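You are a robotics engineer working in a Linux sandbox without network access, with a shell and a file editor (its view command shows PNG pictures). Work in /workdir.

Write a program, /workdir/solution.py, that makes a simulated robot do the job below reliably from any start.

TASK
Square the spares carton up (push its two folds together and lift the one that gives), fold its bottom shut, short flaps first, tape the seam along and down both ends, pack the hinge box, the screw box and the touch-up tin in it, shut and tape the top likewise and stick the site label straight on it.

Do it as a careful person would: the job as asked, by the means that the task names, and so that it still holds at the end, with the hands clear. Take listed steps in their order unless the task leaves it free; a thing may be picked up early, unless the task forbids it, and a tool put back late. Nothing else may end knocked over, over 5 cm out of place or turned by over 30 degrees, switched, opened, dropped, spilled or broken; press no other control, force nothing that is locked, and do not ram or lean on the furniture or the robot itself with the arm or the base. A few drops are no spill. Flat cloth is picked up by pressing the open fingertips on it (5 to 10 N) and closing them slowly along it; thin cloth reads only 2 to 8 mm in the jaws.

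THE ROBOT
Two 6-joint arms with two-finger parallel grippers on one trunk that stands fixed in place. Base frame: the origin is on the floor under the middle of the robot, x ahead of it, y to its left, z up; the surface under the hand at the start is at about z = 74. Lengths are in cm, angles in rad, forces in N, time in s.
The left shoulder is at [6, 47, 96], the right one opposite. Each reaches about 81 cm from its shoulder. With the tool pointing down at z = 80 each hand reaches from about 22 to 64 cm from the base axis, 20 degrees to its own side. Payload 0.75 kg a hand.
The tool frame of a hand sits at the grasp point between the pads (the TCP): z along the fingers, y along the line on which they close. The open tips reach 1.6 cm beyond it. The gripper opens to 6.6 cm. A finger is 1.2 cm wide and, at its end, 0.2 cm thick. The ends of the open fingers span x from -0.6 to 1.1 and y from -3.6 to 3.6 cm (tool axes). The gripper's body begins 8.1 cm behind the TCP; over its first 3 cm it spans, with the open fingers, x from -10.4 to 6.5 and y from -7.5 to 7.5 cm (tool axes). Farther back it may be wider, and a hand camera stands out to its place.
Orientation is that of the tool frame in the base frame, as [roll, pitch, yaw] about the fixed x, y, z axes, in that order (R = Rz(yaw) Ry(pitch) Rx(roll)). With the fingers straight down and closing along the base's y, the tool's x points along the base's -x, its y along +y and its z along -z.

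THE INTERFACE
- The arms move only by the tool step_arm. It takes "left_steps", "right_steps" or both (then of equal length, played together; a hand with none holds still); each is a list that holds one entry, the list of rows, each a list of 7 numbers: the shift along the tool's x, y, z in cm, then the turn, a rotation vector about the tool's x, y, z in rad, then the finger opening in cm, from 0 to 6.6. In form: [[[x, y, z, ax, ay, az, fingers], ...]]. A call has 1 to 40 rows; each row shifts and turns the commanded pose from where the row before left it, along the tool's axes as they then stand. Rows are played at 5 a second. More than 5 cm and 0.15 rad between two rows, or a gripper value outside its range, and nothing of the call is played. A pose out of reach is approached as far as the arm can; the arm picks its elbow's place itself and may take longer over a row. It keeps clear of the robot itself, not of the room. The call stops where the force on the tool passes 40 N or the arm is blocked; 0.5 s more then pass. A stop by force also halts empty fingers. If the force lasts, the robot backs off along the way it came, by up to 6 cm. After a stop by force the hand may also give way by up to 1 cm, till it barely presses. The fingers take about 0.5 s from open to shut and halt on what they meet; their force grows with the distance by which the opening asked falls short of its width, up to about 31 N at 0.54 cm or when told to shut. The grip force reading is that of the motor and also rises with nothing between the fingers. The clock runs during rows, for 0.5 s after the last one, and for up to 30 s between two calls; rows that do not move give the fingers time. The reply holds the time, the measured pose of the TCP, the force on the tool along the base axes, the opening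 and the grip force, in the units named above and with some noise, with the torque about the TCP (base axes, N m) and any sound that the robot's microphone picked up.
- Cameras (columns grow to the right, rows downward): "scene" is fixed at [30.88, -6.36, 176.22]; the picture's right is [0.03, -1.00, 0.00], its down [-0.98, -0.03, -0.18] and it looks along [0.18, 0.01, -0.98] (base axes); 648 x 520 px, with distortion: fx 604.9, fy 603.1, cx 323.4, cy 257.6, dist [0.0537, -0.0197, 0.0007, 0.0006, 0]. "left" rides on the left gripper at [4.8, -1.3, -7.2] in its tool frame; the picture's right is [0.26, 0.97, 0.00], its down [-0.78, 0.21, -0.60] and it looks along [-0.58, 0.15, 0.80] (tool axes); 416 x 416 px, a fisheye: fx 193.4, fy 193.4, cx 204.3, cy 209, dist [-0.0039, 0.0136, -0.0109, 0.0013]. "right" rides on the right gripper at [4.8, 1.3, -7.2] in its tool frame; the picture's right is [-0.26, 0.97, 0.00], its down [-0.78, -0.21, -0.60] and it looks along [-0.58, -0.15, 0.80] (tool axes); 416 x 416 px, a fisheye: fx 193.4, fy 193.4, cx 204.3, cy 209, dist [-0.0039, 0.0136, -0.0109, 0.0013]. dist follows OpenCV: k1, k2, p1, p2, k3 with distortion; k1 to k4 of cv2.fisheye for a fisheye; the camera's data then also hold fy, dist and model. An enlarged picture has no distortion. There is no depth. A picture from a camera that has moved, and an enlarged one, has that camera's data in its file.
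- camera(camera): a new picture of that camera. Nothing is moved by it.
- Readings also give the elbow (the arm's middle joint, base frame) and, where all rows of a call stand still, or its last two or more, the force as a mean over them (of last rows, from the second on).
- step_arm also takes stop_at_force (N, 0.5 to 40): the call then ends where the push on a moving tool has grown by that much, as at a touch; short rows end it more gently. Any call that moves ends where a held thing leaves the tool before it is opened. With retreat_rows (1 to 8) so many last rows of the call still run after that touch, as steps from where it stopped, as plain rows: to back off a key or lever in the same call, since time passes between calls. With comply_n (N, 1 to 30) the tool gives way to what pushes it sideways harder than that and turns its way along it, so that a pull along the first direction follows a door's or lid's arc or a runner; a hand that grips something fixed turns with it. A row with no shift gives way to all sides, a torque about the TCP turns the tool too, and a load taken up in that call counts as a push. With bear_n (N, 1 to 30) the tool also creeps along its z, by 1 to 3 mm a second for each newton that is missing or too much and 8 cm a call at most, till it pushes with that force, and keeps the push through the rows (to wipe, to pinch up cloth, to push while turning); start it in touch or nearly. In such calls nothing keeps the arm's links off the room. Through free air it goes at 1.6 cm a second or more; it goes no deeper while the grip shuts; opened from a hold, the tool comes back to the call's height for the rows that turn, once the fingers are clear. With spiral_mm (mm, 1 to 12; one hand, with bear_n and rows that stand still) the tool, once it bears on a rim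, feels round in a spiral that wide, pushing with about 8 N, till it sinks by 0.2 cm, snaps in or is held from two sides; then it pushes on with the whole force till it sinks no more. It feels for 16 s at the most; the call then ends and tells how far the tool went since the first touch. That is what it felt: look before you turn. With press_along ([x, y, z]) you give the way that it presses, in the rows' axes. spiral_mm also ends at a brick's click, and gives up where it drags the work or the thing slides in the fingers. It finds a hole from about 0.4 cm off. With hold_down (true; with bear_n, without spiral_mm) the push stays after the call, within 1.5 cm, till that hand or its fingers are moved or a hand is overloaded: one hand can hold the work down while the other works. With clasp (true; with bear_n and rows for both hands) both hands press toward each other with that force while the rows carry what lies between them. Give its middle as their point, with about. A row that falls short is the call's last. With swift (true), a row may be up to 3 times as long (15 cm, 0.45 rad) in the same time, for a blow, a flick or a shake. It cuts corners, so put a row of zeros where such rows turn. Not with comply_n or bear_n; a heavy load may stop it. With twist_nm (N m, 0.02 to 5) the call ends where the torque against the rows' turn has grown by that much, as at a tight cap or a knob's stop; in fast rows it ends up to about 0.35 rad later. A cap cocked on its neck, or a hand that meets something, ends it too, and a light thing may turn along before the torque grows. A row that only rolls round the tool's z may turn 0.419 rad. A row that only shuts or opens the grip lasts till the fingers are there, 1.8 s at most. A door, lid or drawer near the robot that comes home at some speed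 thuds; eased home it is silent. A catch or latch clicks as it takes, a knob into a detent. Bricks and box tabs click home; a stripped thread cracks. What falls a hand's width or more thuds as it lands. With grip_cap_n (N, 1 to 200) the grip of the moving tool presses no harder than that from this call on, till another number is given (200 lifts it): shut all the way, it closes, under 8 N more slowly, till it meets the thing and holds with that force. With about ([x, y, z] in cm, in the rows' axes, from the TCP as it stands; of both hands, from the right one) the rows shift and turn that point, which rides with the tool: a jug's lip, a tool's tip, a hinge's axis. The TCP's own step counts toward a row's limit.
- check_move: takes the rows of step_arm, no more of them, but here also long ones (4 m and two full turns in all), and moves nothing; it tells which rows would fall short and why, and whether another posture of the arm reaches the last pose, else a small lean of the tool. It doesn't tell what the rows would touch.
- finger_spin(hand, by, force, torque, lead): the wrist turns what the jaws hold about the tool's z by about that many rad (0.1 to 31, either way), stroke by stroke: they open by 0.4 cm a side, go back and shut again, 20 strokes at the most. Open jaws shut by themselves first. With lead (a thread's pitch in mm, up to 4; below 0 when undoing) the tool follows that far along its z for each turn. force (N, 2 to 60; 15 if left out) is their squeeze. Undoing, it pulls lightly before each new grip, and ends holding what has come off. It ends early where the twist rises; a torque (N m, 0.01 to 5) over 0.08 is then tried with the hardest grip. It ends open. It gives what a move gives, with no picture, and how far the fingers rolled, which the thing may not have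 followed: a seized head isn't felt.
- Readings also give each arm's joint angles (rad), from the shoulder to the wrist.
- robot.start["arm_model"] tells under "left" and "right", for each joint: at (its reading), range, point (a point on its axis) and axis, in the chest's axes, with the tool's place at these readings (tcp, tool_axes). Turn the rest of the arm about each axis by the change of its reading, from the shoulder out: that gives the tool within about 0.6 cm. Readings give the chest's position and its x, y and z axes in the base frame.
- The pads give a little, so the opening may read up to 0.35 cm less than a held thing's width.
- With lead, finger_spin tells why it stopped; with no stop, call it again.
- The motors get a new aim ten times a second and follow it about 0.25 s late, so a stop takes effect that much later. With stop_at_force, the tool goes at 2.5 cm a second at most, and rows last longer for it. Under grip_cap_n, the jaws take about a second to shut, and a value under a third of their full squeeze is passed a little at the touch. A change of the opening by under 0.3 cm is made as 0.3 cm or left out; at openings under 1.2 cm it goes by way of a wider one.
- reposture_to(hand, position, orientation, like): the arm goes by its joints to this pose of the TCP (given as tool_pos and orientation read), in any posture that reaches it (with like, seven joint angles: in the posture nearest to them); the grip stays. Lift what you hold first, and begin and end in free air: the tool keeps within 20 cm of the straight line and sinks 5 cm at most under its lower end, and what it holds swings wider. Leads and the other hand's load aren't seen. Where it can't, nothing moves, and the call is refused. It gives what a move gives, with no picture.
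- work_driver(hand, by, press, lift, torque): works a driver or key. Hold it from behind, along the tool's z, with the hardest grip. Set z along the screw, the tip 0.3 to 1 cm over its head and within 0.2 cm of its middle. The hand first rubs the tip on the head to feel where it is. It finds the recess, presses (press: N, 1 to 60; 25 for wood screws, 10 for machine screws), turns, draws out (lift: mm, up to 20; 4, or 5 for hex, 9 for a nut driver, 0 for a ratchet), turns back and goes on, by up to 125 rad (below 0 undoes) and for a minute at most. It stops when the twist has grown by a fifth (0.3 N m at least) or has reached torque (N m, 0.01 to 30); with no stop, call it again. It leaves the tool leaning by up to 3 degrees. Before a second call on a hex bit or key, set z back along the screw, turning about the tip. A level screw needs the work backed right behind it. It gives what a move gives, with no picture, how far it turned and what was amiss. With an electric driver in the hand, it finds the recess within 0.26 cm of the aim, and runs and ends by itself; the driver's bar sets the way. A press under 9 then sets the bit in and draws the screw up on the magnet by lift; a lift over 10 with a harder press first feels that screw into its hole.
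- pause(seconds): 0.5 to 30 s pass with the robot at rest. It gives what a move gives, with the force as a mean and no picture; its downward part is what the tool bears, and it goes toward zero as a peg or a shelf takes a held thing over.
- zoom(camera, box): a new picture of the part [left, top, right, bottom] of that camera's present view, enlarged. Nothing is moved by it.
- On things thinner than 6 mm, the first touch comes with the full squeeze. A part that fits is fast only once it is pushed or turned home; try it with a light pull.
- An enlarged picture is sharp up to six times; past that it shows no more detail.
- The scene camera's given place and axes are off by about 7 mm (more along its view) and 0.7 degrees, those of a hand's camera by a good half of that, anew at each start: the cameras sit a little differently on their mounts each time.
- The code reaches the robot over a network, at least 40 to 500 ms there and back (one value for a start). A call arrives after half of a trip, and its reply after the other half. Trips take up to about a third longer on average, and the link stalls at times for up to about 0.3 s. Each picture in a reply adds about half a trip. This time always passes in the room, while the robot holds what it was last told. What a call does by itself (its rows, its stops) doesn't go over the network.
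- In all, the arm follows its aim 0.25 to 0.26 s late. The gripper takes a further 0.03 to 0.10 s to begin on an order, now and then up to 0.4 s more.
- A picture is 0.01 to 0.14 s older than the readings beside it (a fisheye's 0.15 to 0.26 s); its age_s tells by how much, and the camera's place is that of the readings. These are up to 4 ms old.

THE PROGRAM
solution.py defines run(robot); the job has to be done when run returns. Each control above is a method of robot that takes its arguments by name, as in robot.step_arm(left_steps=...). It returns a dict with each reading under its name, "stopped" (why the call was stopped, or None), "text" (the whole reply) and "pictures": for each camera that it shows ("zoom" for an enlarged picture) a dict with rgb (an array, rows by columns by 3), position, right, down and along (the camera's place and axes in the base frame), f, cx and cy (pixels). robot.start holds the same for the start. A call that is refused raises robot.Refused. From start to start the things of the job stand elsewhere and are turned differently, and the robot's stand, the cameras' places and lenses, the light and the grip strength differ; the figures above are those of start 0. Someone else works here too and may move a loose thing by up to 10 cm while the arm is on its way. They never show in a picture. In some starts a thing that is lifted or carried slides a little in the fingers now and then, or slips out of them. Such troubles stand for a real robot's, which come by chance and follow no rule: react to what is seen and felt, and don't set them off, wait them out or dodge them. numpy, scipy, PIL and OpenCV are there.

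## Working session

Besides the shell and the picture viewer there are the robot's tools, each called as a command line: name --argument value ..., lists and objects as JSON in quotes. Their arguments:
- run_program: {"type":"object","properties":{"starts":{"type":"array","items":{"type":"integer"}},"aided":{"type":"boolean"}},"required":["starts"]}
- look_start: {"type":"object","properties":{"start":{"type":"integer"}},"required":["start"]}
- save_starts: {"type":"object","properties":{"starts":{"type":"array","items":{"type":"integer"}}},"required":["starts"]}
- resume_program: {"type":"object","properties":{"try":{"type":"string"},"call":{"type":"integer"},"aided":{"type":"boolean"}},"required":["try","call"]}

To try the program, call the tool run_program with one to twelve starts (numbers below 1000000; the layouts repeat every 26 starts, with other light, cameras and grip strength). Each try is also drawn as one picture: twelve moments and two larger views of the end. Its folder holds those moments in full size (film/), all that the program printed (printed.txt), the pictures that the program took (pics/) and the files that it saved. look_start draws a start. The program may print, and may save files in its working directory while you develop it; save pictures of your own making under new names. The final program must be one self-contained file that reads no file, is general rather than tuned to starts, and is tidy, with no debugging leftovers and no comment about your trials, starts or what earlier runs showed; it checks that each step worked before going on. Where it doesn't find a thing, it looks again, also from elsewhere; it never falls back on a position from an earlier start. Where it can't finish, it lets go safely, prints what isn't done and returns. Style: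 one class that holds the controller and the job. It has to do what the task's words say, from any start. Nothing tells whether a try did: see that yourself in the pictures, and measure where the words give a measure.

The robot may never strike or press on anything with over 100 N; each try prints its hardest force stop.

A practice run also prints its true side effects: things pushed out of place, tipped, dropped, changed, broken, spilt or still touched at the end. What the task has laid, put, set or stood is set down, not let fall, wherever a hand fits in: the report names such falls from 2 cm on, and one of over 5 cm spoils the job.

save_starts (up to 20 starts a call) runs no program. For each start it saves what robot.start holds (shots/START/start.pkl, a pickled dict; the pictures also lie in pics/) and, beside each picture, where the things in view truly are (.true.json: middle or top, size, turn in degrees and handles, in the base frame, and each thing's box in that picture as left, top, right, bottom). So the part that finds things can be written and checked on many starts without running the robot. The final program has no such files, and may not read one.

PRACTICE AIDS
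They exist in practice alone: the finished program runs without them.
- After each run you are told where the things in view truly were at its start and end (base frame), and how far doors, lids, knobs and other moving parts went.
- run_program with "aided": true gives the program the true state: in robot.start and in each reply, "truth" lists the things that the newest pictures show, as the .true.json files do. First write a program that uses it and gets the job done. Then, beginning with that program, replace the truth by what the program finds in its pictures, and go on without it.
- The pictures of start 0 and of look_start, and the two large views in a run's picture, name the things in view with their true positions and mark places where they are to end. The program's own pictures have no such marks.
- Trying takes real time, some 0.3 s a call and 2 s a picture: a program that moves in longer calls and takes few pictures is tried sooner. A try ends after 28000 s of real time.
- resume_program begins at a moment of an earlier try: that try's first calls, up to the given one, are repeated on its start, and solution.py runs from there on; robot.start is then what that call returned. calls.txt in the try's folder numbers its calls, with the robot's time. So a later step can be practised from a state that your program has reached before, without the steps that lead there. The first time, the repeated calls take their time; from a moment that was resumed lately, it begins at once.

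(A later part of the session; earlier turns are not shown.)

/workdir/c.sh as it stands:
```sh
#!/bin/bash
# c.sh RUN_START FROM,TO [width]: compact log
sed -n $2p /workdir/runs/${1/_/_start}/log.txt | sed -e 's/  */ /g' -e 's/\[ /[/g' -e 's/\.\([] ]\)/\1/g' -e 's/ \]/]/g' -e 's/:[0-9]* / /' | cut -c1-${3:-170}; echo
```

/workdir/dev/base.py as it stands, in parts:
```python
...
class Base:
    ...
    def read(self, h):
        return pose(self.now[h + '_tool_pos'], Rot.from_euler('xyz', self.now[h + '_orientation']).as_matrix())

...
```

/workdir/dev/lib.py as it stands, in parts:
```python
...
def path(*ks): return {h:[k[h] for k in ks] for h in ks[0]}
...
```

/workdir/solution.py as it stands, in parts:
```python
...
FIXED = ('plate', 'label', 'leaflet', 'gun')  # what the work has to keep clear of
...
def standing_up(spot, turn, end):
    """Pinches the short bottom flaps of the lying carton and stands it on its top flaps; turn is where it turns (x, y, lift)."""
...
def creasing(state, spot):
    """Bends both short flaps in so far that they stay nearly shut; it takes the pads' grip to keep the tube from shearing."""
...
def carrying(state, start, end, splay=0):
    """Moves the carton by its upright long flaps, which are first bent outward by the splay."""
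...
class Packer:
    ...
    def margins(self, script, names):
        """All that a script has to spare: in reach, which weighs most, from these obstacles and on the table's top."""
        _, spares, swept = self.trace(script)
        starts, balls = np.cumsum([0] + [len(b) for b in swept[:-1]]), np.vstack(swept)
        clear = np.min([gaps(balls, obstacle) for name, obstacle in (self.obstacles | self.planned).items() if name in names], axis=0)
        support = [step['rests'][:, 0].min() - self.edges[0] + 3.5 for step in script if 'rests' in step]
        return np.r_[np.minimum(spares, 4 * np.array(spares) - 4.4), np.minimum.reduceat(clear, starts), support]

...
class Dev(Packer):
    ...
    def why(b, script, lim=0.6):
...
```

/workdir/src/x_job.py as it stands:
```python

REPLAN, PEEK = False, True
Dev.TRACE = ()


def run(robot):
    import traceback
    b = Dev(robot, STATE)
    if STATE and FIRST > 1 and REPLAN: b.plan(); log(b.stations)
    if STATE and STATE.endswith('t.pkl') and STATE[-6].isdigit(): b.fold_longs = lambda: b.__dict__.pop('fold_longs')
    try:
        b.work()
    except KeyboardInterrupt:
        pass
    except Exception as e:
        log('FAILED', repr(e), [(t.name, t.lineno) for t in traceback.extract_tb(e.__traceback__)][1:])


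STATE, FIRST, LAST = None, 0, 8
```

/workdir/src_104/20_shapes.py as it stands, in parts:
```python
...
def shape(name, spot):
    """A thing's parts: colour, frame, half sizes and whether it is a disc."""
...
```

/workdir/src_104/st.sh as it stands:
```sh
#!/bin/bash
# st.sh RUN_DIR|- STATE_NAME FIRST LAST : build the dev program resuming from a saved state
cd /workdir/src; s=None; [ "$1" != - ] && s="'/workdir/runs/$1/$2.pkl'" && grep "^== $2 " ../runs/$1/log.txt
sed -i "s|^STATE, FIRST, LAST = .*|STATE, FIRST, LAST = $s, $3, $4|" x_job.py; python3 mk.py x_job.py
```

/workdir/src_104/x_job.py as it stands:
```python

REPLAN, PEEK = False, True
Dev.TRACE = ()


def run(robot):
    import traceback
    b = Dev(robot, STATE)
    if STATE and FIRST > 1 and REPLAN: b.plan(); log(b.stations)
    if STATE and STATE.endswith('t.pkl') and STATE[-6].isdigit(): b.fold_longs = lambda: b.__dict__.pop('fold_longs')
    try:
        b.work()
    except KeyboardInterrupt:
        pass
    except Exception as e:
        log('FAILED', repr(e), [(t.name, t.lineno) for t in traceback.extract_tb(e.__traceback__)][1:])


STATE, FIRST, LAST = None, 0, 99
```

```bash
cd /workdir; cat src/20_shapes.py; cat dm.py; ls runs/105_start109/pics | tr '\n' ' '
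```

```text
# ---------------------------------------------------------------- the things

GOODS = {'hinge box': (11.5, 5.2, 3.6), 'screw box': (7.2, 4.8, 3.8), 'tin': (5.1, 5.1, 4.0)}
RIM = {'inverted': 92.8, 'upright': 84.4}  # height of the upper long flaps' creases
LABEL_HEIGHT = 81.5
HANDLE = np.array([-3.45, -1.75, 2.3])  # where the gun is held


def part(colour, middle, size, rounded=False):
    return colour, pose(middle), np.array(size) / 2, rounded


def moved(T, parts):
    return [(colour, T @ frame, half, rounded) for colour, frame, half, rounded in parts]


def wall(rim, i, corner=90):
    """A wall's frame at the rim: x along it, y inward, z up. In the rim's frame, x along the seam, the walls stand at +x, -x, +y, -y."""
    across = cos(corner) * X + sin(corner) * Y
    middle, along = [(12 * X, across), (-12 * X, -across), (8.5 * across, -X), (-8.5 * across, X)][i]
    inward = np.array([-along[1], along[0], 0])
    return rim @ pose(middle - 0.2 * inward, np.column_stack([along, inward, Z]))


def flap(rim, i, angle, corner=90):
    """The frame of a wall's upper flap, z from the crease to the tip; it is shut at 90."""
    return wall(rim, i, corner) @ pose(-0.4 * Z * (i < 2), Rx(-angle))


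def tube(corner, upper=(0, 0, 0, 0), lower=0):
    parts = []
    for i in range(4):
        length, crease = (17, 4.7) if i < 2 else (24, 5.1)
        middle = wall(pose(-5.1 * Z), i, corner)
        parts += moved(middle, [part('card', (0, 0, 0), (length, 0.4, 2 * crease))])
        for end, angle in ((1, upper[i]), (-1, lower)):
            splayed = i > 1 and angle == 0 and min(upper) > 89
            parts += moved(middle @ pose(end * crease * Z, Rx(-end * angle)),
                           [part('any' if splayed else 'card', (0, 0, 4.3 * end), (length - 0.6, 0.4, 8.6))])
    return parts


def hull(rim, top, bottom, corner=90):
    """Points all over the carton's walls between two heights from the rim."""
    sheet = grid(np.linspace(-1, 1, 13), np.linspace(bottom, top, 13), 0).reshape(-1, 3)[:, [0, 2, 1]]
    return np.vstack([app(wall(rim, i, corner), sheet * [8.7 if i < 2 else 12.2, 1, 1]) for i in range(4)])


def footprint(spot):
    """The part of the standing carton that has to be over the table."""
    return app(placed(spot), [(x, y, 0) for x in (-7.5, 7.5) for y in (-4.5, 4.5)])


def lying(spot):
    """The bottom's rim as the carton lies on a long wall; the spot is that wall's, yaw along the tube, then the corner angle."""
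    return placed(spot) @ pose([-5.1, -8.5 * cos(spot[3]), 0.4 + 8.5 * sin(spot[3])], np.column_stack([Y, -Z, -X]))


def slipped(slip):
    """The gun's frame after it has slid along and across its handle and swung between the pads."""
    return pose(HANDLE + [slip[0], 0, slip[1]], Ry(slip[2])) @ pose(-HANDLE)


def printed(colour, size, band):
    """A box with a coloured band (middle, size) on its white lid."""
    return [part('any', (0, 0, size[2] / 2), size), part('white', (0, 0, size[2]), (*size[:2], 0.02)),
            part(colour, (*band[0], size[2]), (*band[1], 0.04))]


SHAPES = {
    'flat': [part('face', (0, -17, 1.35), (10.1, 24, 0.02)), part('face', (0, -16.85, 1.35), (27.3, 23.7, 0.02))]
    + moved(pose([0, -5, 1.35], Rx(-2)), [part('face', (0, 8.5, 0), (9.4, 17, 0.02)), part('face', (0, 8.3, 0), (26.55, 16.6, 0.02))]),
    'hinge box': printed('blue', GOODS['hinge box'], ((0, 1.89), (11.45, 1.42))),
    'screw box': printed('red', GOODS['screw box'], ((2.59, 0), (2.03, 4.8))),
    'tin': [part('green', (0, 0, 4), (3.53, 3.53, 0.02), True)],
    'gun': [part('red', (3.65, 0.9, 5.5), (7.56, 7.56, 0.02), True), part('orange', (3.65, 0.9, 5.3), (11, 11, 0.02), True),
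            part('red', (-8.7, -1.75, 2.8), (12.9, 2.05, 3.2))],
    'leaflet': [part('paper', (1, 0, 0.3), (2, 42, 0.02)), part('any', (7, 0, 0.3), (10, 50, 0.02))],
    'label': [part('pale', (0, 0, 7.5), (11.5, 7.7, 0.02)), part('dark', (2.6, 0, 3.7), (11.8, 12, 7.4))],
    'hanging label': moved(pose((RIM['upright'] - TABLE + 7.8) * Z, Ry(35)), [part('plain', (5.7, 0, 0), (11.4, 7.6, 0.02))]),
    'stuck label': [part('plain', (5.7, 0, RIM['upright'] - TABLE), (11.4, 7.6, 0.02))],
}
BULK = {'gun': [((-8.5, -1.75, 0), (13.6, 2.4, 9.6)), ((11, -3.5, 0), (9, 6, 11.6)),
                *(((3.65, 0.9, 0), (*size, 11.6)) for size in ((11, 5), (8.6, 8.6), (5, 11)))],
        'leaflet': [((13, 0, -9.5), (34, 42, 20))],
        'label': [((2.6, 0, 0), (11.8, 12, 15)), ((0, 0, 0), (11.5, 7.7, 15))], 'tin': [((0, 0, 2), (4.8, 4.8, 4))]}


def shape(name, spot):
    """A thing's parts: colour, frame, half sizes and whether it is a disc."""
    if name == 'lying':
        return moved(lying(spot), tube(spot[3]))
    if name == 'slip':
        return moved(slipped(spot), SHAPES['gun'])
    if name in RIM:
        return moved(placed(spot, RIM[name]), tube(spot[3], spot[4:], 90 * (name == 'upright')))
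    return moved(placed(spot), SHAPES[name])


def bulk(name, spot):
    """The room that a thing takes up, as an obstacle."""
    frame = placed(spot)
    if name in BULK:
        lean = pose(R=Ry(-60 * (name == 'leaflet')))
        return [box for middle, size in BULK[name] for box in block(frame @ lean @ pose(middle), size)]
    signs = np.array(list(itertools.product((-1, 1), repeat=3)))
    corners = np.vstack([app(inv(frame) @ p[1], signs * p[2]) for p in shape(name, spot)])
    low, high = corners.min(axis=0) * [1, 1, 0], corners.max(axis=0)
    return block(frame @ pose((low + high) / 2), high - low)


CARTON = ('flat', 'lying', 'inverted', 'upright')
SEARCH = {'flat': ((44, -13, 0), 22), 'label': ((57, 14, 0), 22), 'leaflet': ((68, -20, 0), 18), 'gun': ((49, -55, 0), 20),
          **dict.fromkeys(GOODS, ((44, 18, 0), 30))}  # the part of the bench in which each thing is first looked for
TURNS = {'flat': range(-48, 49, 4), 'label': range(-60, 61, 6), 'leaflet': range(-20, 21, 2), 'gun': range(-54, 61, 6),
         'hinge box': range(0, 360, 10), 'screw box': range(0, 360, 12), 'tin': [0]}

"""dm.py COLS SCALE [crop=l,t,r,b] RUN_START:CALL ... : montage of dumped pictures -> /tmp/a.png"""
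import sys,glob,pickle,cv2,numpy as np
cols,scale=int(sys.argv[1]),float(sys.argv[2]); ims=[]; crop=None
for a in sys.argv[3:]:
    if a.startswith('crop='): crop=list(map(int,a[5:].split(','))) if a[5:] else None; continue
    r,cs=a.split(':'); run,st=r.split('_')
    for c in cs.split(','):
        f=sorted(glob.glob(f'/workdir/runs/{run}_start{st}/dump/*.pkl')); f=[x for x in f if int(x.split('/')[-1][:4])>=int(c)][0]
        d=pickle.load(open(f,'rb')); im=d['pic']['rgb']
        if crop and d['src']=='scene': im=im[crop[1]:crop[3],crop[0]:crop[2]]
        im=cv2.resize(im,None,fx=scale,fy=scale,interpolation=cv2.INTER_CUBIC if scale>1 else cv2.INTER_AREA)
        cv2.putText(im,f"{st}:{d['calls']}",(3,12),0,.4,(255,255,0)); ims.append(im)
H=max(i.shape[0] for i in ims); W=max(i.shape[1] for i in ims)
ims=[np.pad(i,((0,H-i.shape[0]+2),(0,W-i.shape[1]+2),(0,0))) for i in ims]
while len(ims)%cols: ims.append(ims[0]*0)
cv2.imwrite('/tmp/a.png',np.vstack([np.hstack(ims[i:i+cols]) for i in range(0,len(ims),cols)])[...,::-1])
000_left.json 000_left.png 000_right.json 000_right.png 000_scene.json 000_scene.png 004_scene.json 004_scene.png 007_left.json 007_left.png 009_left.json 009_left.png 012_left.json 012_left.png 014_left.json 014_left.png 018_left.json 018_left.png 021_left.json 021_left.png 025_left.json 025_left.png 028_left.json 028_left.png 031_left.json 031_left.png 034_left.json 034_left.png 036_left.json 036_left.png 040_right.json 040_right.png 043_right.json 043_right.png 045_right.json 045_right.png 048_right.json 048_right.png 051_right.json 051_right.png 054_right.json 054_right.png 056_right.json 056_right.png 059_right.json 059_right.png 061_right.json 061_right.png 064_right.json 064_right.png 066_right.json 066_right.png 067_scene.json 067_scene.png 071_left.json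 071_left.png 083_left.json 083_left.png 087_left.json 087_left.png 098_left.json 098_left.png 102_left.json 102_left.png 104_left.json 104_left.png 105_scene.json 105_scene.png 108_left.json 108_left.png 120_left.json 120_left.png 121_right.json 121_right.png 122_scene.json 122_scene.png 125_left.json 125_left.png 126_right.json 126_right.png 127_scene.json 127_scene.png 134_right.json 134_right.png 135_scene.json 135_scene.png 138_left.json 138_left.png 139_right.json 139_right.png 140_scene.json 140_scene.png 160_right.json 160_right.png 161_scene.json 161_scene.png 163_right.json 163_right.png 164_scene.json 164_scene.png 167_right.json 167_right.png 168_scene.json 168_scene.png 171_left.json 171_left.png 172_right.json 172_right.png 173_scene.json 173_scene.png 184_right.json 184_right.png 185_scene.json 185_scene.png 186_right.json 186_right.png 187_scene.json 187_scene.png 190_left.json 190_left.png 191_right.json 191_right.png 192_scene.json 192_scene.png 201_left.json 201_left.png 202_scene.json 202_scene.png 203_left.json 203_left.png 204_scene.json 204_scene.png 205_scene.json 205_scene.png 207_left.json 207_left.png 214_left.json 214_left.png 215_scene.json 215_scene.png 216_left.json 216_left.png 217_scene.json 217_scene.png 220_left.json 220_left.png 221_right.json 221_right.png 222_scene.json 222_scene.png 225_left.json 225_left.png 226_scene.json 226_scene.png 238_left.json 238_left.png 239_scene.json 239_scene.png 240_left.json 240_left.png 241_scene.json 241_scene.png 242_scene.json 242_scene.png 244_left.json 244_left.png 251_left.json 251_left.png 252_scene.json 252_scene.png 253_left.json 253_left.png 254_scene.json 254_scene.png 255_scene.json 255_scene.png 257_left.json 257_left.png 
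```

```bash
cd /workdir; ./c.sh 106_109 36,39 260; ./c.sh 106_109 112,140 230; cat > pm.py <<'E'
"""pm.py COLS SCALE RUN_START:n,n : montage of pics/ -> /tmp/a.png"""
import sys,glob,cv2,numpy as np
cols,scale=int(sys.argv[1]),float(sys.argv[2]); ims=[]; crop=None
for a in sys.argv[3:]:
    if a.startswith('crop='): crop=list(map(int,a[5:].split(','))) if a[5:] else None; continue
    r,cs=a.split(':'); run,st=r.split('_')
    for c in cs.split(','):
        f=sorted(glob.glob(f'/workdir/runs/{run}_start{st}/pics/*.png')); f=[x for x in f if int(x.split('/')[-1].split('_')[0])>=int(c)][0]
        im=cv2.imread(f)
        if crop and 'scene' in f: im=im[crop[1]:crop[3],crop[0]:crop[2]]
        im=cv2.resize(im,None,fx=scale,fy=scale,interpolation=cv2.INTER_CUBIC if scale>1 else cv2.INTER_AREA)
        cv2.putText(im,f"{st}:{f.split('/')[-1]}",(3,12),0,.4,(0,255,255)); ims.append(im)
H=max(i.shape[0] for i in ims); W=max(i.shape[1] for i in ims)
ims=[np.pad(i,((0,H-i.shape[0]+2),(0,W-i.shape[1]+2),(0,0))) for i in ims]
while len(ims)%cols: ims.append(ims[0]*0)
cv2.imwrite('/tmp/a.png',np.vstack([np.hstack(ims[i:i+cols]) for i in range(0,len(ims),cols)]))
E
python3 pm.py 3 1 crop=100,80,516,420 105_109:168,171,172,173,185,187
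```

```text
#### 1 plan t=116 cpu=8 mem=217
 T bbf=0 fbf=0 lbf=0 btf=0 bw=178 | spares [37.1, -19.2, 74.2] y-88.0 t0 | inside [32.7, -19.3, 82.8] y-88.0 tNone
== 2 call 50 t 116
(np.float64(25.25), np.float64(39.5)) {('shut', 'inverted') array([38., -11., 148]), ('shut', 'upright'): array([38.34, -15.81, 137.81]), 'square': array([44.55, -14.25, 4.66, 2.66]), ('crease', 'inverted'): array([38.9 , -2.51, 85.48, 36.8 , -2.9 , 0.28]), 'f

[125] transform R p[31.4 -42.2 111] e[-0 -0.3 -0.2] F[4 -0 3] w6.58
 identify lying [('flat', np.float64(0.12)), ('flat', np.float64(0.11)), ('lying', np.float64(0.84)), ('lying', np.float64(0.51)), ('lying', np.float64(0.26)), ('lying', np.float64(0.84))] [45 -25 3.6 74.4] true [45.1 -24.8 4 74.1
 T bbf=0 fbf=0 lbf=0 rbf=-0 btf=0 rtf=-0 bw=106 lw=74 rw=74 | spares [45.1, -24.8, 74.2] y-86.0 t0
== 4 call 127 t 289
#### 4 stand_up t=289 cpu=20 mem=217
[128] stand_up R p[44.7 -43.6 82.5] e[0 0.4 0.4] F[1 -1 2] w6.0
 find lying share [0.85] [44.8 -24.9 2.9 74.3] true [45.1 -24.8 4 74.1]
[131] stand_up R p[44.8 -33.2 82] e[0.3 0.1 -0.1] F[-5 0 1] w6.0
[132] review R p[31.6 -41.9 110.9] e[0.2 -0.1 -0.3] F[4 2 2] w6.0
 find lying share [0.79 0.79] [44.5 -15.9 4.3 74.7] true [44.5 -15.7 5 75.6]
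[135] stand_up L p[28.9 -6.2 83.7] e[0.6 0 -0.2] F[-2 9 2] w3.51
[136] stand_up R p[30.3 -30.3 83.9] e[0.2 0.2 0.1] F[-3 -2 2] w3.48
 find lying share [0.72 0.72] [44.2 -15.9 4.1 75.9] true [44.5 -15.7 5 74.1]
[140] transform L p[33.2 -6.1 80.2] e[0.1 -0 -0.1] F[-0 6 2] w3.51 R p[34.8 -30.5 80.3] e[-0 -0 0.2] F[-2 -1 4] w3.48
[141] transform L p[33.2 -6.2 80.2] e[0.2 -0 -0] F[-2 4 2] w0.23 R p[34.9 -30.5 80.3] e[0 -0.1 0.2] F[0 -2 4] w0.23
[142] transform L p[32.9 -6.1 82.3] e[-0.2 -0.3 0] F[2 -11 -6] w0.23 R p[35.1 -32.2 82.9] e[0 0.1 0.5] F[2 3 -6] w0.26
[143] transform L p[36.9 11.3 99.1] e[-0.5 -0.5 -0.3] F[-8 3 -2] w0.23 R p[35.3 -16.5 99.3] e[-0.1 0.1 -0] F[-7 1 -2] w0.26
[144] transform L p[37.3 10.1 98.2] e[-0 -0.1 -0.3] F[-10 5 -1] w0.23 R p[35.8 -15.2 98.4] e[0.4 -0.1 -0.1] F[-7 -4 -2] w0.23
[145] transform L p[37.4 10.1 98.1] e[0.1 -0.1 -0.3] F[-8 7 -2] w4.03 R p[35.8 -15.2 98.4] e[0.4 -0.1 -0.1] F[-7 -4 -1] w4.03
[146] transform L p[37.5 10.9 104] e[0.1 0.2 0.1] F[10 -8 3] w4.03 R p[35.5 -15.6 103.9] e[0.1 -0 -0] F[7 5 3] w4.03
[147] transform L p[31.4 42.4 110.3] e[0.2 0.4 -0.8] F[4 -1 3] w4.03
[148] transform R p[31.8 -42 110.9] e[0.4 -0.1 -0.3] F[4 2 2] w4.03
 identify inverted [('lying', np.float64(0.07)), ('lying', np.float64(0.22)), ('inverted', np.float64(0.71)), ('inverted', np.float64(0.71)), ('lying', np.float64(0.05)), ('lying', np.float64(0.18)), ('lying', np.float64(0.07)), (
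 T bbf=0 fbf=0 lbf=-5 rbf=-7 rtf=-0 lw=88 rw=88 | spares [30.6, -2.7, 87.6] y-92.0 t90 | inside [39.3, -3.1, 92.1] y-92.0 tNone
== 5 call 150 t 345
#### 5 fold_shorts t=345 cpu=25 mem=217
 tight carry c5label=-0.2
[151] carry L p[48.5 3.1 104.3] e[0.2 -0.5 0.1] F[-10 7 -4] w4.03
[152] carry R p[30.1 -8.1 105.1] e[-0.2 -0.1 -0.1] F[-3 -4 -3] w4.03
```

View /tmp/a.png

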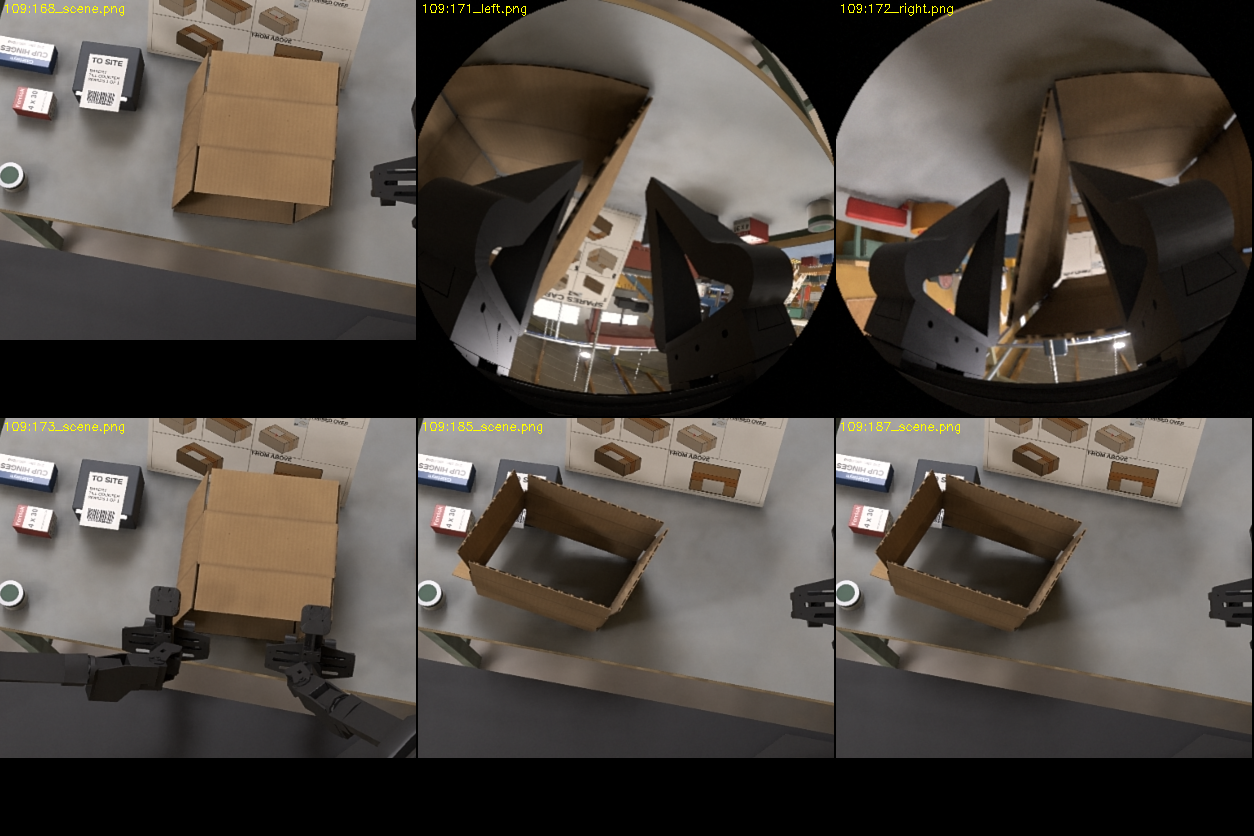

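```bash
cd /workdir; ls /tmp/dry | tr '\n' ' '; ls /tmp/dry/5; cat src/dryall.sh src/dry.py; cat > /tmp/t1.py <<'E'
import sys; sys.path.insert(0,'/workdir')
import solution as S, numpy as np
from solution import *
for n in range(26):
    b=S.Dev(None,f'/tmp/dry/{n}/2.pkl'); at=b.stations; v=at['crease','inverted']
    a=standing_up(np.r_[at['square'][:3], 76], v[3:], v[:3])[4:]; c=creasing('inverted',np.r_[v[:3],90]); d=carrying('inverted',v,at['shut','inverted'])
    a[0]=dict(a[0])
    print(n,b.spots['label'].round(),b.edges[0],v.round(1),'|',np.round([b.margins(s,FIXED).min() for s in (a,c,d)],1),'|',' '.join(w for w in b.why(standing_up(np.r_[at['square'][:3], 76], v[3:], v[:3]),1.9).split() if int(w[1] if w[1].isdigit() else 9)>3 and 'box' not in w and 'tin' not in w and '=' in w),'|',b.why(c,1.9),'|',b.why(d,1.9))
E
cd /tmp; python3 t1.py | sed 's/c5[a-z]* box=[-0-9.]*//g; s/c5tin=[-0-9.]*//g'
```

```text
0 1 10 11 12 13 14 15 16 17 18 19 2 20 21 22 23 24 25 3 4 5 6 7 8 9 dump end.pkl f0.pkl f1.pkl f2.pkl f3.pkl g0.pkl g1.pkl g2.pkl g3.pkl g4.pkl g5.pkl l0.pkl l1.pkl l2.pkl l3.pkl l4.pkl l5.pkl log.txt s10.pkl s11.pkl s12.pkl s13.pkl s13b.pkl s14.pkl s15.pkl s16.pkl s17.pkl s18.pkl s6.pkl s7.pkl s8.pkl s9.pkl 1.pkl
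10.pkl
11.pkl
12.pkl
12t.pkl
13.pkl
13t.pkl
14.pkl
15.pkl
16.pkl
17.pkl
2.pkl
3.pkl
4.pkl
5.pkl
6.pkl
6t.pkl
7.pkl
8.pkl
9.pkl
carry_inverted_shut.pkl
carry_upright_crease.pkl
carry_upright_shut.pkl
fold_longs_inverted.pkl
fold_longs_upright.pkl
fold_shorts_inverted.pkl
fold_shorts_upright.pkl
fric.txt
log.txt
make_room.pkl
pack_hinge.pkl
pack_screw.pkl
pack_tin.pkl
plan.pkl
square_up.pkl
stand_up.pkl
stick_label.pkl
survey.pkl
tape_inverted.pkl
tape_upright.pkl
turn_over.pkl
#!/bin/bash
cd /workdir/src; export OMP_NUM_THREADS=1; a=(); b=(); n=0
for i in ${@:-$(seq 0 25)}; do ((n++%2)) && b+=($i) || a+=($i); done
timeout 560 python3 dry.py ${a[@]} >/tmp/o1 2>&1 & timeout 560 python3 dry.py ${b[@]} >/tmp/o2 2>&1; wait
cat /tmp/o1 /tmp/o2 | awk '/^[0-9]+ [0-9]+ s cpu/{h=$1; n++; next} {if(h!=""){printf "\n%s:",h; h=""}; printf "%s",$0} END{print "\n" n " run"}' | sed -e 's/  */ /g' -e 's/tight //g' -e 's/:[0-9][0-9]* / /g' | cut -c1-${W:-300}
"""Whole job on a stand-in robot with perception stubbed: python3 dry.py LAYOUTS (uses ../solution.py dev build)."""
import sys,os,pickle,time,traceback,numpy as np
sys.path.insert(0,'/workdir/src'); import fake
LAY=pickle.load(open('/workdir/layouts.pkl','rb'))
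src=compile(open('/workdir/solution.py').read(),'solution.py','exec')
for i in map(int,sys.argv[1:]):
    os.makedirs(f'/tmp/dry/{i}',exist_ok=True); os.chdir(f'/tmp/dry/{i}')
    if os.path.exists('log.txt'): os.remove('log.txt')
    G={'__name__':'solution'}; exec(src,G); Dev=G['Dev']; G['STIFFNESS']=G['STIFFNESS']*1e4; G['TRAIL_UP']=G['TRAIL_UP']*0; G['TRAIL_DOWN']=G['TRAIL_DOWN']*0
    class Dry(Dev):
        def survey(s):
            sp,(f,l)=LAY[i]
            f=20.7 if i in (16,19) else 35.7 if i in (12,13,24) else 30.7 if i in (0,20,25) else 25.7
            if i==1: l=48
            s.edges=(f,l)
            for n,v in sp.items(): s.note(n,v)
            s.withdraw()
        def check_grip(s): pass
        def look(s,c): return {'camera':c}
        def seam(s,*a): return (0,0,0)
        def find(s,n,*a,**k): s.note(n,s.spots[n]); return True
        def seek(s,n,*a,**k): return (1 if n==s.state else 0), s.spots[n]
        def call(s,name,**k):
            r=Dev.call(s,name,**k); s.heard+=['rip','snap']; return r
        def width(s,h):
            if s.jaw[h]>0: return s.jaw[h]
            f=sys._getframe(1)
            if f.f_code.co_name=='check_width': return G['GOODS'][f.f_locals['name']][1]
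            return 2.2 if f.f_code.co_name=='take_gun' or s.load[h]['weight'] else 0.25
        def confirm(s,*a): pass
        def taped(s,*a): return True
        def shows(s,*a): return 0
        def label_error(s,*a): return np.zeros(3)
    if os.path.exists('/workdir/src/dry_extra.py'): exec(open('/workdir/src/dry_extra.py').read())
    G['Dev']=Dry; G['STATE'],G['FIRST'],G['LAST'],G['PEEK']=None,0,99,False; G['print']=lambda *a,**k: print(*a,**k) if k else None
    f=fake.Fake(G,pickle.load(open(f'/workdir/shots/{i}/start.pkl','rb'))); t=time.time()
    G['run'](f)
    bad=[l.strip()[:230] for l in open('log.txt') if l.startswith(('FAILED','TROUBLE','  tight'))]
    bad=list(dict.fromkeys(bad))
    print(i,round(f.t),'s cpu',round(time.time()-t),*['\n    '+x for x in bad],flush=True)
0 [60. 13.  0.] 30.7 [39. -2. 90. 38. -2.  1.] | [3.1 4.3 2.1] | r5sing=1.4 |  |  
1 [56. 23.  0.] 25.7 [39. -2. 90. 38. -2.  1.] | [1.7 4.3 3.5] | l5sing=1.7 |  | 
2 [54. 22. -6.] 25.7 [39. -2. 90. 38. -2.  1.] | [2.  4.3 3.5] | r5sing=1.8 |  | 
3 [ 56.  18. -14.] 25.7 [39. -2. 90. 38. -2.  1.] | [2.6 4.3 3.5] | r5sing=1.8 |  | 
4 [59. 15. -7.] 25.7 [39. -2. 90. 38. -2.  1.] | [2.5 4.3 3.5] | r5sing=1.4 |  | 
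5 [52. 13.  3.] 25.7 [38.3 -3.4 89.  36.5 -3.5  0.9] | [1.2 3.7 2.7] | r5sing=1.1 |  |  
6 [60. 10.  0.] 25.7 [39. -2. 90. 38. -2.  1.] | [2.9 4.3 3.5] | r5sing=1.5 |  |  
7 [56. 13.  0.] 25.7 [39.  -2.  90.7 37.1 -2.   1.6] | [1.9 4.4 3.5] | r5sing=1.7 |  |  
8 [54. 15. -1.] 25.7 [39.  -2.3 90.1 37.5 -2.4  1.3] | [1.1 4.2 3.3] |  |  | 
9 [50. 23.  0.] 25.7 [39.  -2.  87.3 37.5 -1.6  0.9] | [1.5 3.9 2.7] | r5sing=1.0 |  | 
10 [56. 13.  0.] 25.7 [39.  -2.  90.7 37.1 -2.   1.6] | [1.5 4.4 3.5] | r5sing=1.8 |  | 
11 [63.  5. 35.] 25.7 [39.  -2.  89.7 37.9 -1.9  1. ] | [1.9 4.3 3.4] | r5sing=1.1 |  |  
12 [ 63.   5. -21.] 35.7 [39.  -2.  90.1 37.7 -2.2  1.1] | [1.3 4.3 1.8] | r5sing=1.3 |  |  
13 [61. 14.  6.] 35.7 [39. -2. 90. 38. -2.  1.] | [2.3 4.3 1.8] | r5sing=1.7 |  | 
14 [56. 13.  0.] 25.7 [38.9 -2.  87.1 36.5 -3.6  0.7] | [1.6 4.  2.7] | r5sing=1.0 |  | 
15 [ 62.  17. -19.] 25.7 [39. -2. 90. 38. -2.  1.] | [2.1 4.3 3.5] | l5sing=1.3 |  | 
16 [56. 10. 32.] 20.7 [39.  -2.  91.1 34.6 -4.1  2.6] | [1.7 4.5 3.5] | r5sing=1.7 |  | 
17 [60. 12. -9.] 25.7 [39. -2. 90. 38. -2.  1.] | [3.1 4.3 3.5] | r5sing=1.5 |  |  
18 [58. 20. -5.] 25.7 [39. -2. 90. 38. -2.  1.] | [2.9 4.3 3.5] | r5sing=1.7 |  | 
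19 [52.  8.  8.] 20.7 [37.4 -6.9 92.1 30.6 -7.6 -2.5] | [0.6 2.2 2.1] | l6reach=1.8 r5sing=0.7 |  |  
20 [60. 18.  0.] 30.7 [39. -2. 90. 38. -2.  1.] | [3.1 4.3 2.1] | r5sing=1.6 |  | 
21 [56.  8.  0.] 25.7 [39.  -2.  93.9 33.1 -2.6  2.7] | [1.8 4.8 3.5] | r5sing=1.4 |  |  
22 [ 54.  27. -13.] 25.7 [39. -2. 90. 38. -2.  1.] | [1.7 4.3 3.5] | l5sing=1.8 |  | 
23 [56.  1. -5.] 25.7 [39.8 -3.2 90.5 31.6 -8.4  4.4] | [0.8 3.2 2.3] | r4j6=1.9 r5sing=0.7 |  |  
24 [65. 19.  0.] 35.7 [39. -2. 90. 38. -2.  1.] | [2.3 4.3 1.8] | r5sing=1.6 |  | 
25 [57. 16.  5.] 30.7 [39. -2. 90. 38. -2.  1.] | [2.3 4.3 2.1] | r5sing=1.2 |  |  
```

```bash
cd /workdir/src; sed -i 's/^Dev.TRACE = .*/Dev.TRACE = ("transform",)/' x_job.py; ./st.sh 106_start123 8 8 9; sed -n 150,235p dev_overlay.py | cut -c1-220 | head -30; grep -A3 "#### 1 plan" ../runs/106_start123/log.txt | tail -1
```

```text
== 8 call 319 t 744
        if self.where().split(':')[0] in self.TRACE:
            if self.load['right']['weight'] > 3: right is not None and self.true_roller()
            else: self.call('camera', camera='scene'); self.angles()

    def true_spot(self, name):
        T = self.things
        if name in RIM and 'inside' in T:
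            t = T['inside']; f = 'bottom' if name == 'inverted' else 'top'
            return np.array([*t['top'][:2], self.spots[name][2] + wrap(t['yaw'] - self.spots[name][2], 180), T['left wall']['now']]
                            + [T.get(f'{w} {f} flap', {}).get('now', np.nan) for w in ('left', 'right', 'front', 'back')])
        k, dy = {'flat': ('spares carton', 90), 'lying': ('spares carton', 90), 'hinge box': ('hinge box', 0), 'screw box': ('screw box', 90), 'tin': ('touch-up tin', 0),
                 'gun': ('red tape gun', 0), 'label': ('site label', 90)}.get(name, (None, 0))
        if k in T:
            return np.array([*T[k]['centre'][:2], wrap(T[k]['yaw'] + dy)] + ([T['left wall']['now']] if name == 'lying' else []), float)

    def fit(self, views, spots, reaches, calibrate=False):
        r = super().fit(views, spots, reaches, calibrate)
        if not isinstance(self.share, list): self.share = []
        self.share.append(r[1])
        return r

    def find(self, name, views, *a, **k):
        self.share = []
        ok = super().find(name, views, *a, **k); t = self.true_spot(name)
        log(f'  find {name} {"" if ok else "FAILED"} share {np.round([s[name] for s in self.share], 2)} {self.spots[name].round(1)} true {None if t is None else t.round(1)}')
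        return ok

    def identify(self):
        self.share = []
        state = super().identify(); t = self.true_spot(state)
(np.float64(20.75), np.float64(39.75)) {('shut', 'inverted'): array([ 38., -11., 148.]), ('shut', 'upright'): array([ 41.18, -11.49, 142.94]), 'square': array([ 44.27, -13.39,  11.21,   2.92]), ('crease', 'inverted'): array([38.06, -6.23, 91.79, 33.12, -6.4 ,  0.42]), 'flip': array([ 34.78,  -9.94, 172.37]), ('crease', 'upright'): array([37.31, -2.54, 94.53])}
```

resume_program --try "106_start123" --call 319 --aided true

```text
start 123: the program ran to its end; ended at 1172 s after 173 calls; force stops 3, the hardest at 48 N; side effects: site label is still touched; picture: runs/107_start123/film.png
truly, at the start (base frame, cm): hinge box middle [38.9, 14.6, 75.8], turned -115.0 degrees; spares carton inside top [33.0, -17.3, 82.8], turned -106.0 degrees; screw box middle [39.3, 0.7, 75.9], turned -79.0 degrees; touch-up tin middle [28.7, 2.1, 76.0], turned 103.0 degrees; site label middle [51.7, 8.0, 81.5], turned -82.0 degrees; spares carton back top flap middle [41.8, -37.4, 75.2], turned to 0.0 degrees (shut 90.0, open 0.0); spares carton front top flap middle [46.4, -21.0, 74.2], turned to 0.0 degrees (shut 90.0, open 0.0); spares carton left top flap middle [47.0, -17.5, 74.9], turned to 0.0 degrees (shut 90.0, open 0.0); spares carton back wall middle [32.7, -34.8, 75.2], turned to 178.0 degrees (shut 90.0, open 0.0); spares carton left wall middle [38.3, -15.1, 74.9], turned to 2.0 degrees (shut 90.0, open 0.0); label feeder middle [54.3, 8.4, 77.7], turned -82.0 degrees; spares carton left bottom flap middle [29.6, -12.7, 74.9], turned to 0.0 degrees (shut 90.0, open 0.0); spares carton back bottom flap middle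 [23.7, -32.3, 75.2], turned to 0.0 degrees (shut 90.0, open 0.0); spares carton front bottom flap middle [28.3, -15.9, 74.2], turned to 0.0 degrees (shut 90.0, open 0.0); carton leaflet middle [76.7, -30.9, 87.3], turned -83.0 degrees; red tape gun middle [43.0, -56.9, 76.9], turned 0.0 degrees
truly, at the end (base frame, cm): spares carton middle [37.4, -19.0, 87.6], turned -8.0 degrees; hinge box middle [58.0, 25.2, 75.8], turned 90.0 degrees; spares carton inside top [38.5, -10.4, 92.1], turned -8.0 degrees; screw box middle [30.1, 25.4, 75.9], turned -89.0 degrees; touch-up tin middle [48.2, 25.4, 76.0], turned 103.0 degrees; site label middle [51.8, 7.9, 81.6], turned -81.0 degrees; spares carton back wall middle [40.1, -1.9, 87.6], turned to 91.4 degrees (shut 90.0, open 0.0); spares carton front top flap middle [37.4, -19.0, 78.3], turned to 0.7 degrees (shut 90.0, open 0.0); spares carton back bottom flap middle [39.5, -6.1, 92.7], turned to 90.1 degrees (shut 90.0, open 0.0); spares carton back top flap middle [40.1, -1.9, 78.3], turned to 0.3 degrees (shut 90.0, open 0.0); spares carton front bottom flap middle [38.0, -14.7, 92.7], turned to 90.1 degrees (shut 90.0, open 0.0); spares carton right bottom flap middle [46.5, -11.4, 92.3], turned to 89.8 degrees (shut 90.0, open 0.0); spares carton left bottom flap middle [30.9, -9.5, 92.3], turned to 89.8 degrees (shut 90.0, open 0.0); spares carton right wall middle [50.8, -12.1, 87.6], turned to 88.6 degrees (shut 90.0, open 0.0); label feeder middle [54.3, 8.3, 77.7], turned -82.0 degrees; spares carton left wall middle [26.7, -8.8, 87.6], turned to 88.6 degrees (shut 90.0, open 0.0)
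truly, parts that move: spares carton back top flap turns from 90 (shut) to 0 (open) degrees: 0 at the start, -0.1 to 5.9 on the way, 0.3 at the end; spares carton front top flap turns from 90 (shut) to 0 (open) degrees: 0 at the start, -1.3 to 8.6 on the way, 0.7 at the end; spares carton left top flap turns from 90 (shut) to 0 (open) degrees: 0 at the start, 0 to 0 on the way, 0 at the end; spares carton back wall turns from 90 (shut) to 0 (open) degrees: 178 at the start, 45 to 178 on the way, 91.4 at the end; spares carton left wall turns from 90 (shut) to 0 (open) degrees: 2 at the start, 2 to 135 on the way, 88.6 at the end; spares carton left bottom flap turns from 90 (shut) to 0 (open) degrees: 0 at the start, -18.9 to 135.7 on the way, 89.8 at the end; spares carton back bottom flap turns from 90 (shut) to 0 (open) degrees: 0 at the start, -3 to 90.3 on the way, 90.1 at the end; spares carton front bottom flap turns from 90 (shut) to 0 (open) degrees: 0 at the start, -2.2 to 90.3 on the way, 90.1 at the end
```

```bash
cd /workdir; ./c.sh 107_123 1,70 210 | grep -v "^ T"; python3 - <<'E'
import re
L=open('/workdir/runs/105_start123/calls.txt').read().split('\n')
print(' | '.join(l.replace(' s ',' ').replace('step_arm','S').replace('camera','c') for l in L if l and 740<float(l.split()[1])<960))
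E
```

```text
#### 8 turn_over t=744 cpu=1 mem=95
[320] turn_over L p[43.9 0.9 87.5] e[-0.1 -0.2 -0.3] F[-5 6 2] w5.54
[321] turn_over R p[30 -22.1 87.9] e[0.1 -0.1 0.3] F[4 3 -4] w5.48
 find inverted share [0.95] [38.1 -11 146.9 88.4 90 90 90 90] true [37.6 -10.8 148 88.7 90 90 90.2 90.3]
[325] turn_over L p[42.7 -1.3 87.6] e[0.2 0.2 -0.2] F[-4 5 2] w5.54 R p[31.8 -19.6 87.2] e[0.2 -0.2 -0.5] F[-3 -4 1] w5.48
[326] turn_over L p[42.8 -1.3 87.6] e[0.3 0.2 -0.2] F[-0 8 1] w5.54 R p[31.6 -19.5 87] e[0.1 -0 -0.6] F[-5 -6 -0] w5.48
[327] turn_over L p[35.4 0.9 88.4] e[0.3 0.2 -0.1] F[6 2 -2] w5.54 R p[32.6 -20.3 87.9] e[0.2 -0.1 -0.4] F[-4 -8 2] w5.48
[328] turn_over L p[35.2 0.9 87.6] e[0.2 0.3 -0.3] F[0 0 2] w5.54 R p[32.7 -20.4 87.3] e[0.3 -0.1 -0.4] F[-1 -1 3] w5.48
[329] turn_over L p[35.8 3.7 87.9] e[0.3 0.2 0.1] F[4 -5 -2] w5.54 R p[32.3 -23.2 87.4] e[0.3 0 -0.2] F[4 2 -4] w5.48
[330] review L p[31.2 42.5 110.5] e[-0.1 0.4 -0.4] F[4 -0 2] w5.54
[331] review R p[31.3 -42.1 111] e[0.2 -0.1 -0.3] F[1 -0 -2] w5.48
 find inverted share [0.35 0.9] [39.3 -10.5 172.5 88.5 90 90 90 90] true [38.7 -10.3 173 88.7 90 90 90.2 90.3]
[334] turn_over L p[40.4 3.2 87.6] e[0.5 0.2 -0.2] F[-4 3 2] w5.54
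[335] turn_over R p[36.7 -23.5 87.8] e[0.2 0.4 0.2] F[1 -1 2] w5.48
 find inverted share [0.92] [39.3 -10.5 172.5 88.4 90 90 90 90] true [38.7 -10.3 173 88.7 90 90 90.2 90.3]
[339] turn_over L p[39.4 0.1 87.9] e[-0.1 0.1 -0] F[-5 5 1] w5.54 R p[37.2 -21.1 87.7] e[0.3 -0.2 0.1] F[-4 -3 2] w5.48
[340] turn_over L p[39.6 0.2 87.7] e[0.1 0.1 -0.1] F[-2 11 2] w5.54 R p[37.3 -21.1 87.6] e[0.4 -0.2 -0.1] F[-5 -8 1] w5.48
[341] turn_over L p[35.2 0.7 88.6] e[0.2 0.1 0.2] F[6 1 -4] w5.54 R p[32.6 -20.5 88.4] e[0.2 -0.3 0.1] F[3 -6 -3] w5.48
[342] turn_over L p[35 0.7 87.6] e[-0 0.1 -0.2] F[-0 1 2] w5.54 R p[32.4 -20.6 87.5] e[0.1 -0.3 -0.2] F[1 -1 3] w5.48
[343] turn_over L p[35.6 3.5 88.3] e[0.1 -0.1 0.4] F[4 -5 -3] w5.54 R p[32.2 -23.3 87.7] e[0.2 -0.1 0.1] F[2 1 -4] w5.48
[344] review L p[31 42.4 110.6] e[-0.3 0.3 -0.3] F[3 0 1] w5.54
[345] review R p[31.2 -42.3 111.2] e[0 -0.3 -0.1] F[1 -1 -3] w5.48
 find inverted share [0.38 0.92] [39.2 -10.7 172.5 88.5 90 90 90 90] true [38.7 -10.5 173 88.6 90 90 90.2 90.2]
[348] turn_over L p[40.1 2.5 88.1] e[0.2 -0.3 0.2] F[-4 4 2] w5.54
[349] turn_over R p[36.6 -24 87.6] e[0.1 0.1 -0.1] F[1 -1 2] w5.48
 find inverted share [0.95] [39.2 -10.7 172.5 88.4 90 90 90 90] true [38.7 -10.5 173 88.6 90 90 90.2 90.2]
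[353] turn_over L p[39.6 -0 87.8] e[0.2 0.2 -0.1] F[-4 6 2] w5.54 R p[37.1 -21.3 87.7] e[0.3 -0.2 0] F[-3 -3 2] w5.48
[354] turn_over L p[39.9 -0 87.8] e[0.5 0.2 -0.1] F[-2 9 2] w5.54 R p[37.3 -21.3 87.6] e[0.5 -0.2 -0] F[-4 -8 0] w5.48
[355] turn_over L p[35.3 0.7 88.7] e[0.3 0.1 0.2] F[7 2 -4] w5.54 R p[32.6 -20.5 88.5] e[0.3 -0.2 0.3] F[4 -5 -4] w5.48
[356] turn_over L p[35.2 0.8 87.8] e[0.2 0.2 -0.1] F[1 2 2] w5.54 R p[32.5 -20.4 87.5] e[0.1 -0.2 -0.1] F[-0 -2 2] w5.48
[357] turn_over L p[35.7 3.7 88.2] e[0.3 0.1 0.3] F[4 -4 -3] w5.54 R p[32 -23.4 88] e[0 -0.1 0.4] F[4 2 -4] w5.48
[358] review L p[31.3 42.4 110.8] e[-0.1 0.2 -0.1] F[3 -1 2] w5.54
[359] review R p[30.8 -42.1 111.5] e[-0.3 -0.1 0.2] F[0 -0 -3] w5.48
 find inverted share [0.38 0.9] [39.2 -10.7 172 88.6 90 90 90 90] true [38.7 -10.4 172 88.6 89.9 89.9 90.2 90.2]
 tight turn_over l0label#9=-0.5 l2label#10=-0.2
[362] turn_over L p[42.2 2.3 87.6] e[1.1 0 1.2] F[-15 15 20] w5.54
[363] turn_over R p[42.3 -37.6 122.8] e[0.1 -0 -0.3] F[4 1 3] w5.48
[365] turn_over R p[37.1 -23.5 85.9] e[-0.2 0.1 -0.5] F[-2 -0 3] w5.48
 find inverted share [0.89] [39.2 -10.7 172.4 88.3 90 90 90 90] true [38.7 -10.4 172 88.6 89.9 89.9 90.2 90.2]
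 NOTE 369 stopped in row 3 (left hand) the force on the tool passed its limit at 48 N (the readings are from after the stop); the commanded pose is now the measured one
[369] transform L p[42.6 1.7 87.8] e[0 0 0] F[5 -5 1] w5.54 R p[37.6 -22.5 86] e[0 0 0] F[3 1 -0] w5.48
TROUBLE a move ended early stopped in row 3 (left hand): the force on the tool passed its limit at 48 N (the readings are from after the stop); the commanded pose is now the measured one [('turn_over', 1953), (
[371] let_go L p[42.6 1.7 87.8] e[-0 0 0] F[0 -1 3] w5.54 R p[37.5 -22.5 85.9] e[-0 0 -0.1] F[-2 -0 3] w5.48
[372] let_go L p[42.6 1.7 87.8] e[0 0 0] F[0 1 4] w6.53 R p[37.5 -22.5 85.9] e[-0 0 -0.1] F[-3 1 2] w6.48
[373] let_go L p[43.3 4.9 91.4] e[0.2 0.3 0.5] F[6 -4 -4] w6.53
[374] let_go L p[31.7 42.4 111.5] e[0.3 0.3 0.6] F[4 -1 3] w6.53
[375] let_go R p[36.8 -25.6 89.5] e[-0.1 -0.1 0.3] F[3 2 -4] w6.48
[376] let_go R p[39 -31.6 132.4] e[-0.2 -0.4 -0.1] F[1 0 -3] w6.48
[378] let_go R p[31.2 -41.9 110.9] e[0.1 0.1 -0.4] F[-3 -0 -3] w6.48
 identify inverted [('inverted', np.float64(0.88)), ('upright', np.float64(0.42)), ('upright', np.float64(0.97)), ('inverted', np.float64(0.88))] [39.2 -10.7 172.1 88.4 90 90 90 90] true [38.7 -10.4 172 88.6 89
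[381] turn_over L p[40 2.8 87.7] e[0.1 -0 -0.2] F[-3 4 1] w5.54
[382] turn_over R p[36.2 -24.2 87.7] e[-0.1 -0.2 0] F[1 -1 2] w5.48
 find inverted share [0.9] [39.2 -10.6 172 88.5 90 90 90 90] true [38.7 -10.4 172 88.6 89.9 89.9 90.2 90.2]
[386] turn_over L p[39.7 0.2 87.7] e[0.2 0.3 -0.2] F[-4 7 1] w5.54 R p[37.2 -21.1 87.6] e[0.5 -0.1 -0] F[-4 -3 1] w5.48
[387] turn_over L p[39.9 0.2 87.7] e[0.4 0.3 -0.2] F[0 9 1] w5.54 R p[37.3 -21.1 87.6] e[0.5 -0 -0.1] F[-5 -8 2] w5.48
[388] turn_over L p[35.3 0.9 88.7] e[0.2 0.3 0.3] F[8 1 -3] w5.54 R p[32.9 -20.3 88.4] e[0.5 -0 0.1] F[4 -5 -4] w5.48
[389] turn_over L p[35.1 0.9 87.6] e[0 0.3 -0.2] F[1 0 3] w5.54 R p[32.7 -20.3 87.5] e[0.4 -0.1 -0.2] F[0 -1 2] w5.48
[390] turn_over L p[35.7 3.9 88.2] e[0.3 0.3 0.3] F[4 -6 -3] w5.54 R p[32.4 -23.2 87.8] e[0.4 0.1 0.2] F[4 2 -2] w5.48
[391] review L p[31.2 42.4 110.8] e[-0.1 0.2 -0.2] F[3 -1 1] w5.54
[392] review R p[31.2 -42.1 111.1] e[0.1 -0.1 -0.2] F[1 1 -3] w5.48
 find inverted share [0.31 0.9] [39.2 -10.5 172.1 88.4 90 90 90 90] true [38.7 -10.3 172 88.6 89.9 89.9 90.1 90.2]
[395] turn_over L p[40.3 2.9 88] e[0.4 -0 0.2] F[-3 4 3] w5.54
[396] turn_over R p[36.6 -23.7 87.9] e[0.2 0.1 0.3] F[0 0 2] w5.48
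 find inverted share [0.92] [39.2 -10.5 172.1 88.4 90 90 90 90] true [38.7 -10.3 172 88.6 89.9 89.9 90.1 90.2]
[400] turn_over L p[39.7 0.2 87.6] e[0.2 0.2 -0.3] F[-4 6 1] w5.54 R p[37 -21.1 87.5] e[0.2 -0.2 -0.2] F[-3 -4 2] w5.48
[401] turn_over L p[39.9 0.2 87.5] e[0.3 0.2 -0.3] F[-2 9 2] w5.54 R p[37.1 -21 87.4] e[0.3 -0.1 -0.2] F[-3 -7 3] w5.48
[402] turn_over L p[35.1 0.8 88.6] e[0.1 0.2 0.1] F[7 1 -2] w5.54 R p[32.5 -20.4 88.2] e[0.2 -0.2 -0] F[4 -6 -4] w5.48
[403] turn_over L p[35.1 0.8 87.5] e[0.1 0.1 -0.4] F[1 2 2] w5.54 R p[32.3 -20.4 87.4] e[-0 -0.2 -0.2] F[1 -1 2] w5.48
[404] turn_over L p[35.8 3.8 88] e[0.4 0.2 0.2] F[5 -4 -3] w5.54 R p[32 -23.4 87.7] e[0 -0.1 0.1] F[4 1 -4] w5.48

313 744.0 S | 314 750.5 S | 315 750.7 c | 316 751.3 c | 317 751.7 c | 318 753.9 S | 319 755.3 S | 320 757.2 S | 321 758.7 S | 322 759.8 S | 323 764.8 S | 324 771.2 S | 325 771.5 c | 326 772.0 c | 327 777.9 S | 328 784.4 S | 329 784.7 c | 330 785.1 c | 331 785.6 c | 332 787.5 S | 333 788.9 S | 334 790.8 S | 335 792.2 S | 336 793.3 S | 337 798.4 S | 338 804.6 S | 339 805.0 c | 340 805.5 c | 341 812.9 S | 342 816.9 S | 343 818.6 reposture_to | 344 825.3 S | 345 825.6 c | 346 826.1 c | 347 826.6 c | 348 828.4 S | 349 829.5 S | 350 831.1 S | 351 832.6 S | 352 839.3 S | 353 840.7 S | 354 846.6 S | 355 848.2 reposture_to | 356 852.3 S | 357 852.7 c | 358 853.2 c | 359 859.6 S | 360 866.1 S | 361 866.5 c | 362 867.1 c | 363 867.5 c | 364 869.7 S | 365 871.2 S | 366 873.1 S | 367 874.5 S | 368 875.5 S | 369 880.6 S | 370 886.9 S | 371 887.2 c | 372 887.7 c | 373 893.5 S | 374 900.0 S | 375 900.2 c | 376 900.7 c | 377 901.2 c | 378 903.3 S | 379 904.7 S | 380 906.6 S | 381 908.1 S | 382 909.1 S | 383 914.1 S | 384 920.4 S | 385 920.8 c | 386 921.2 c | 387 927.1 S | 388 933.5 S | 389 933.8 c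 | 390 934.4 c | 391 934.9 c | 392 937.1 S | 393 938.6 S | 394 940.5 S | 395 941.9 S | 396 943.0 S | 397 948.1 S | 398 954.5 S | 399 954.8 c | 400 955.3 c
```

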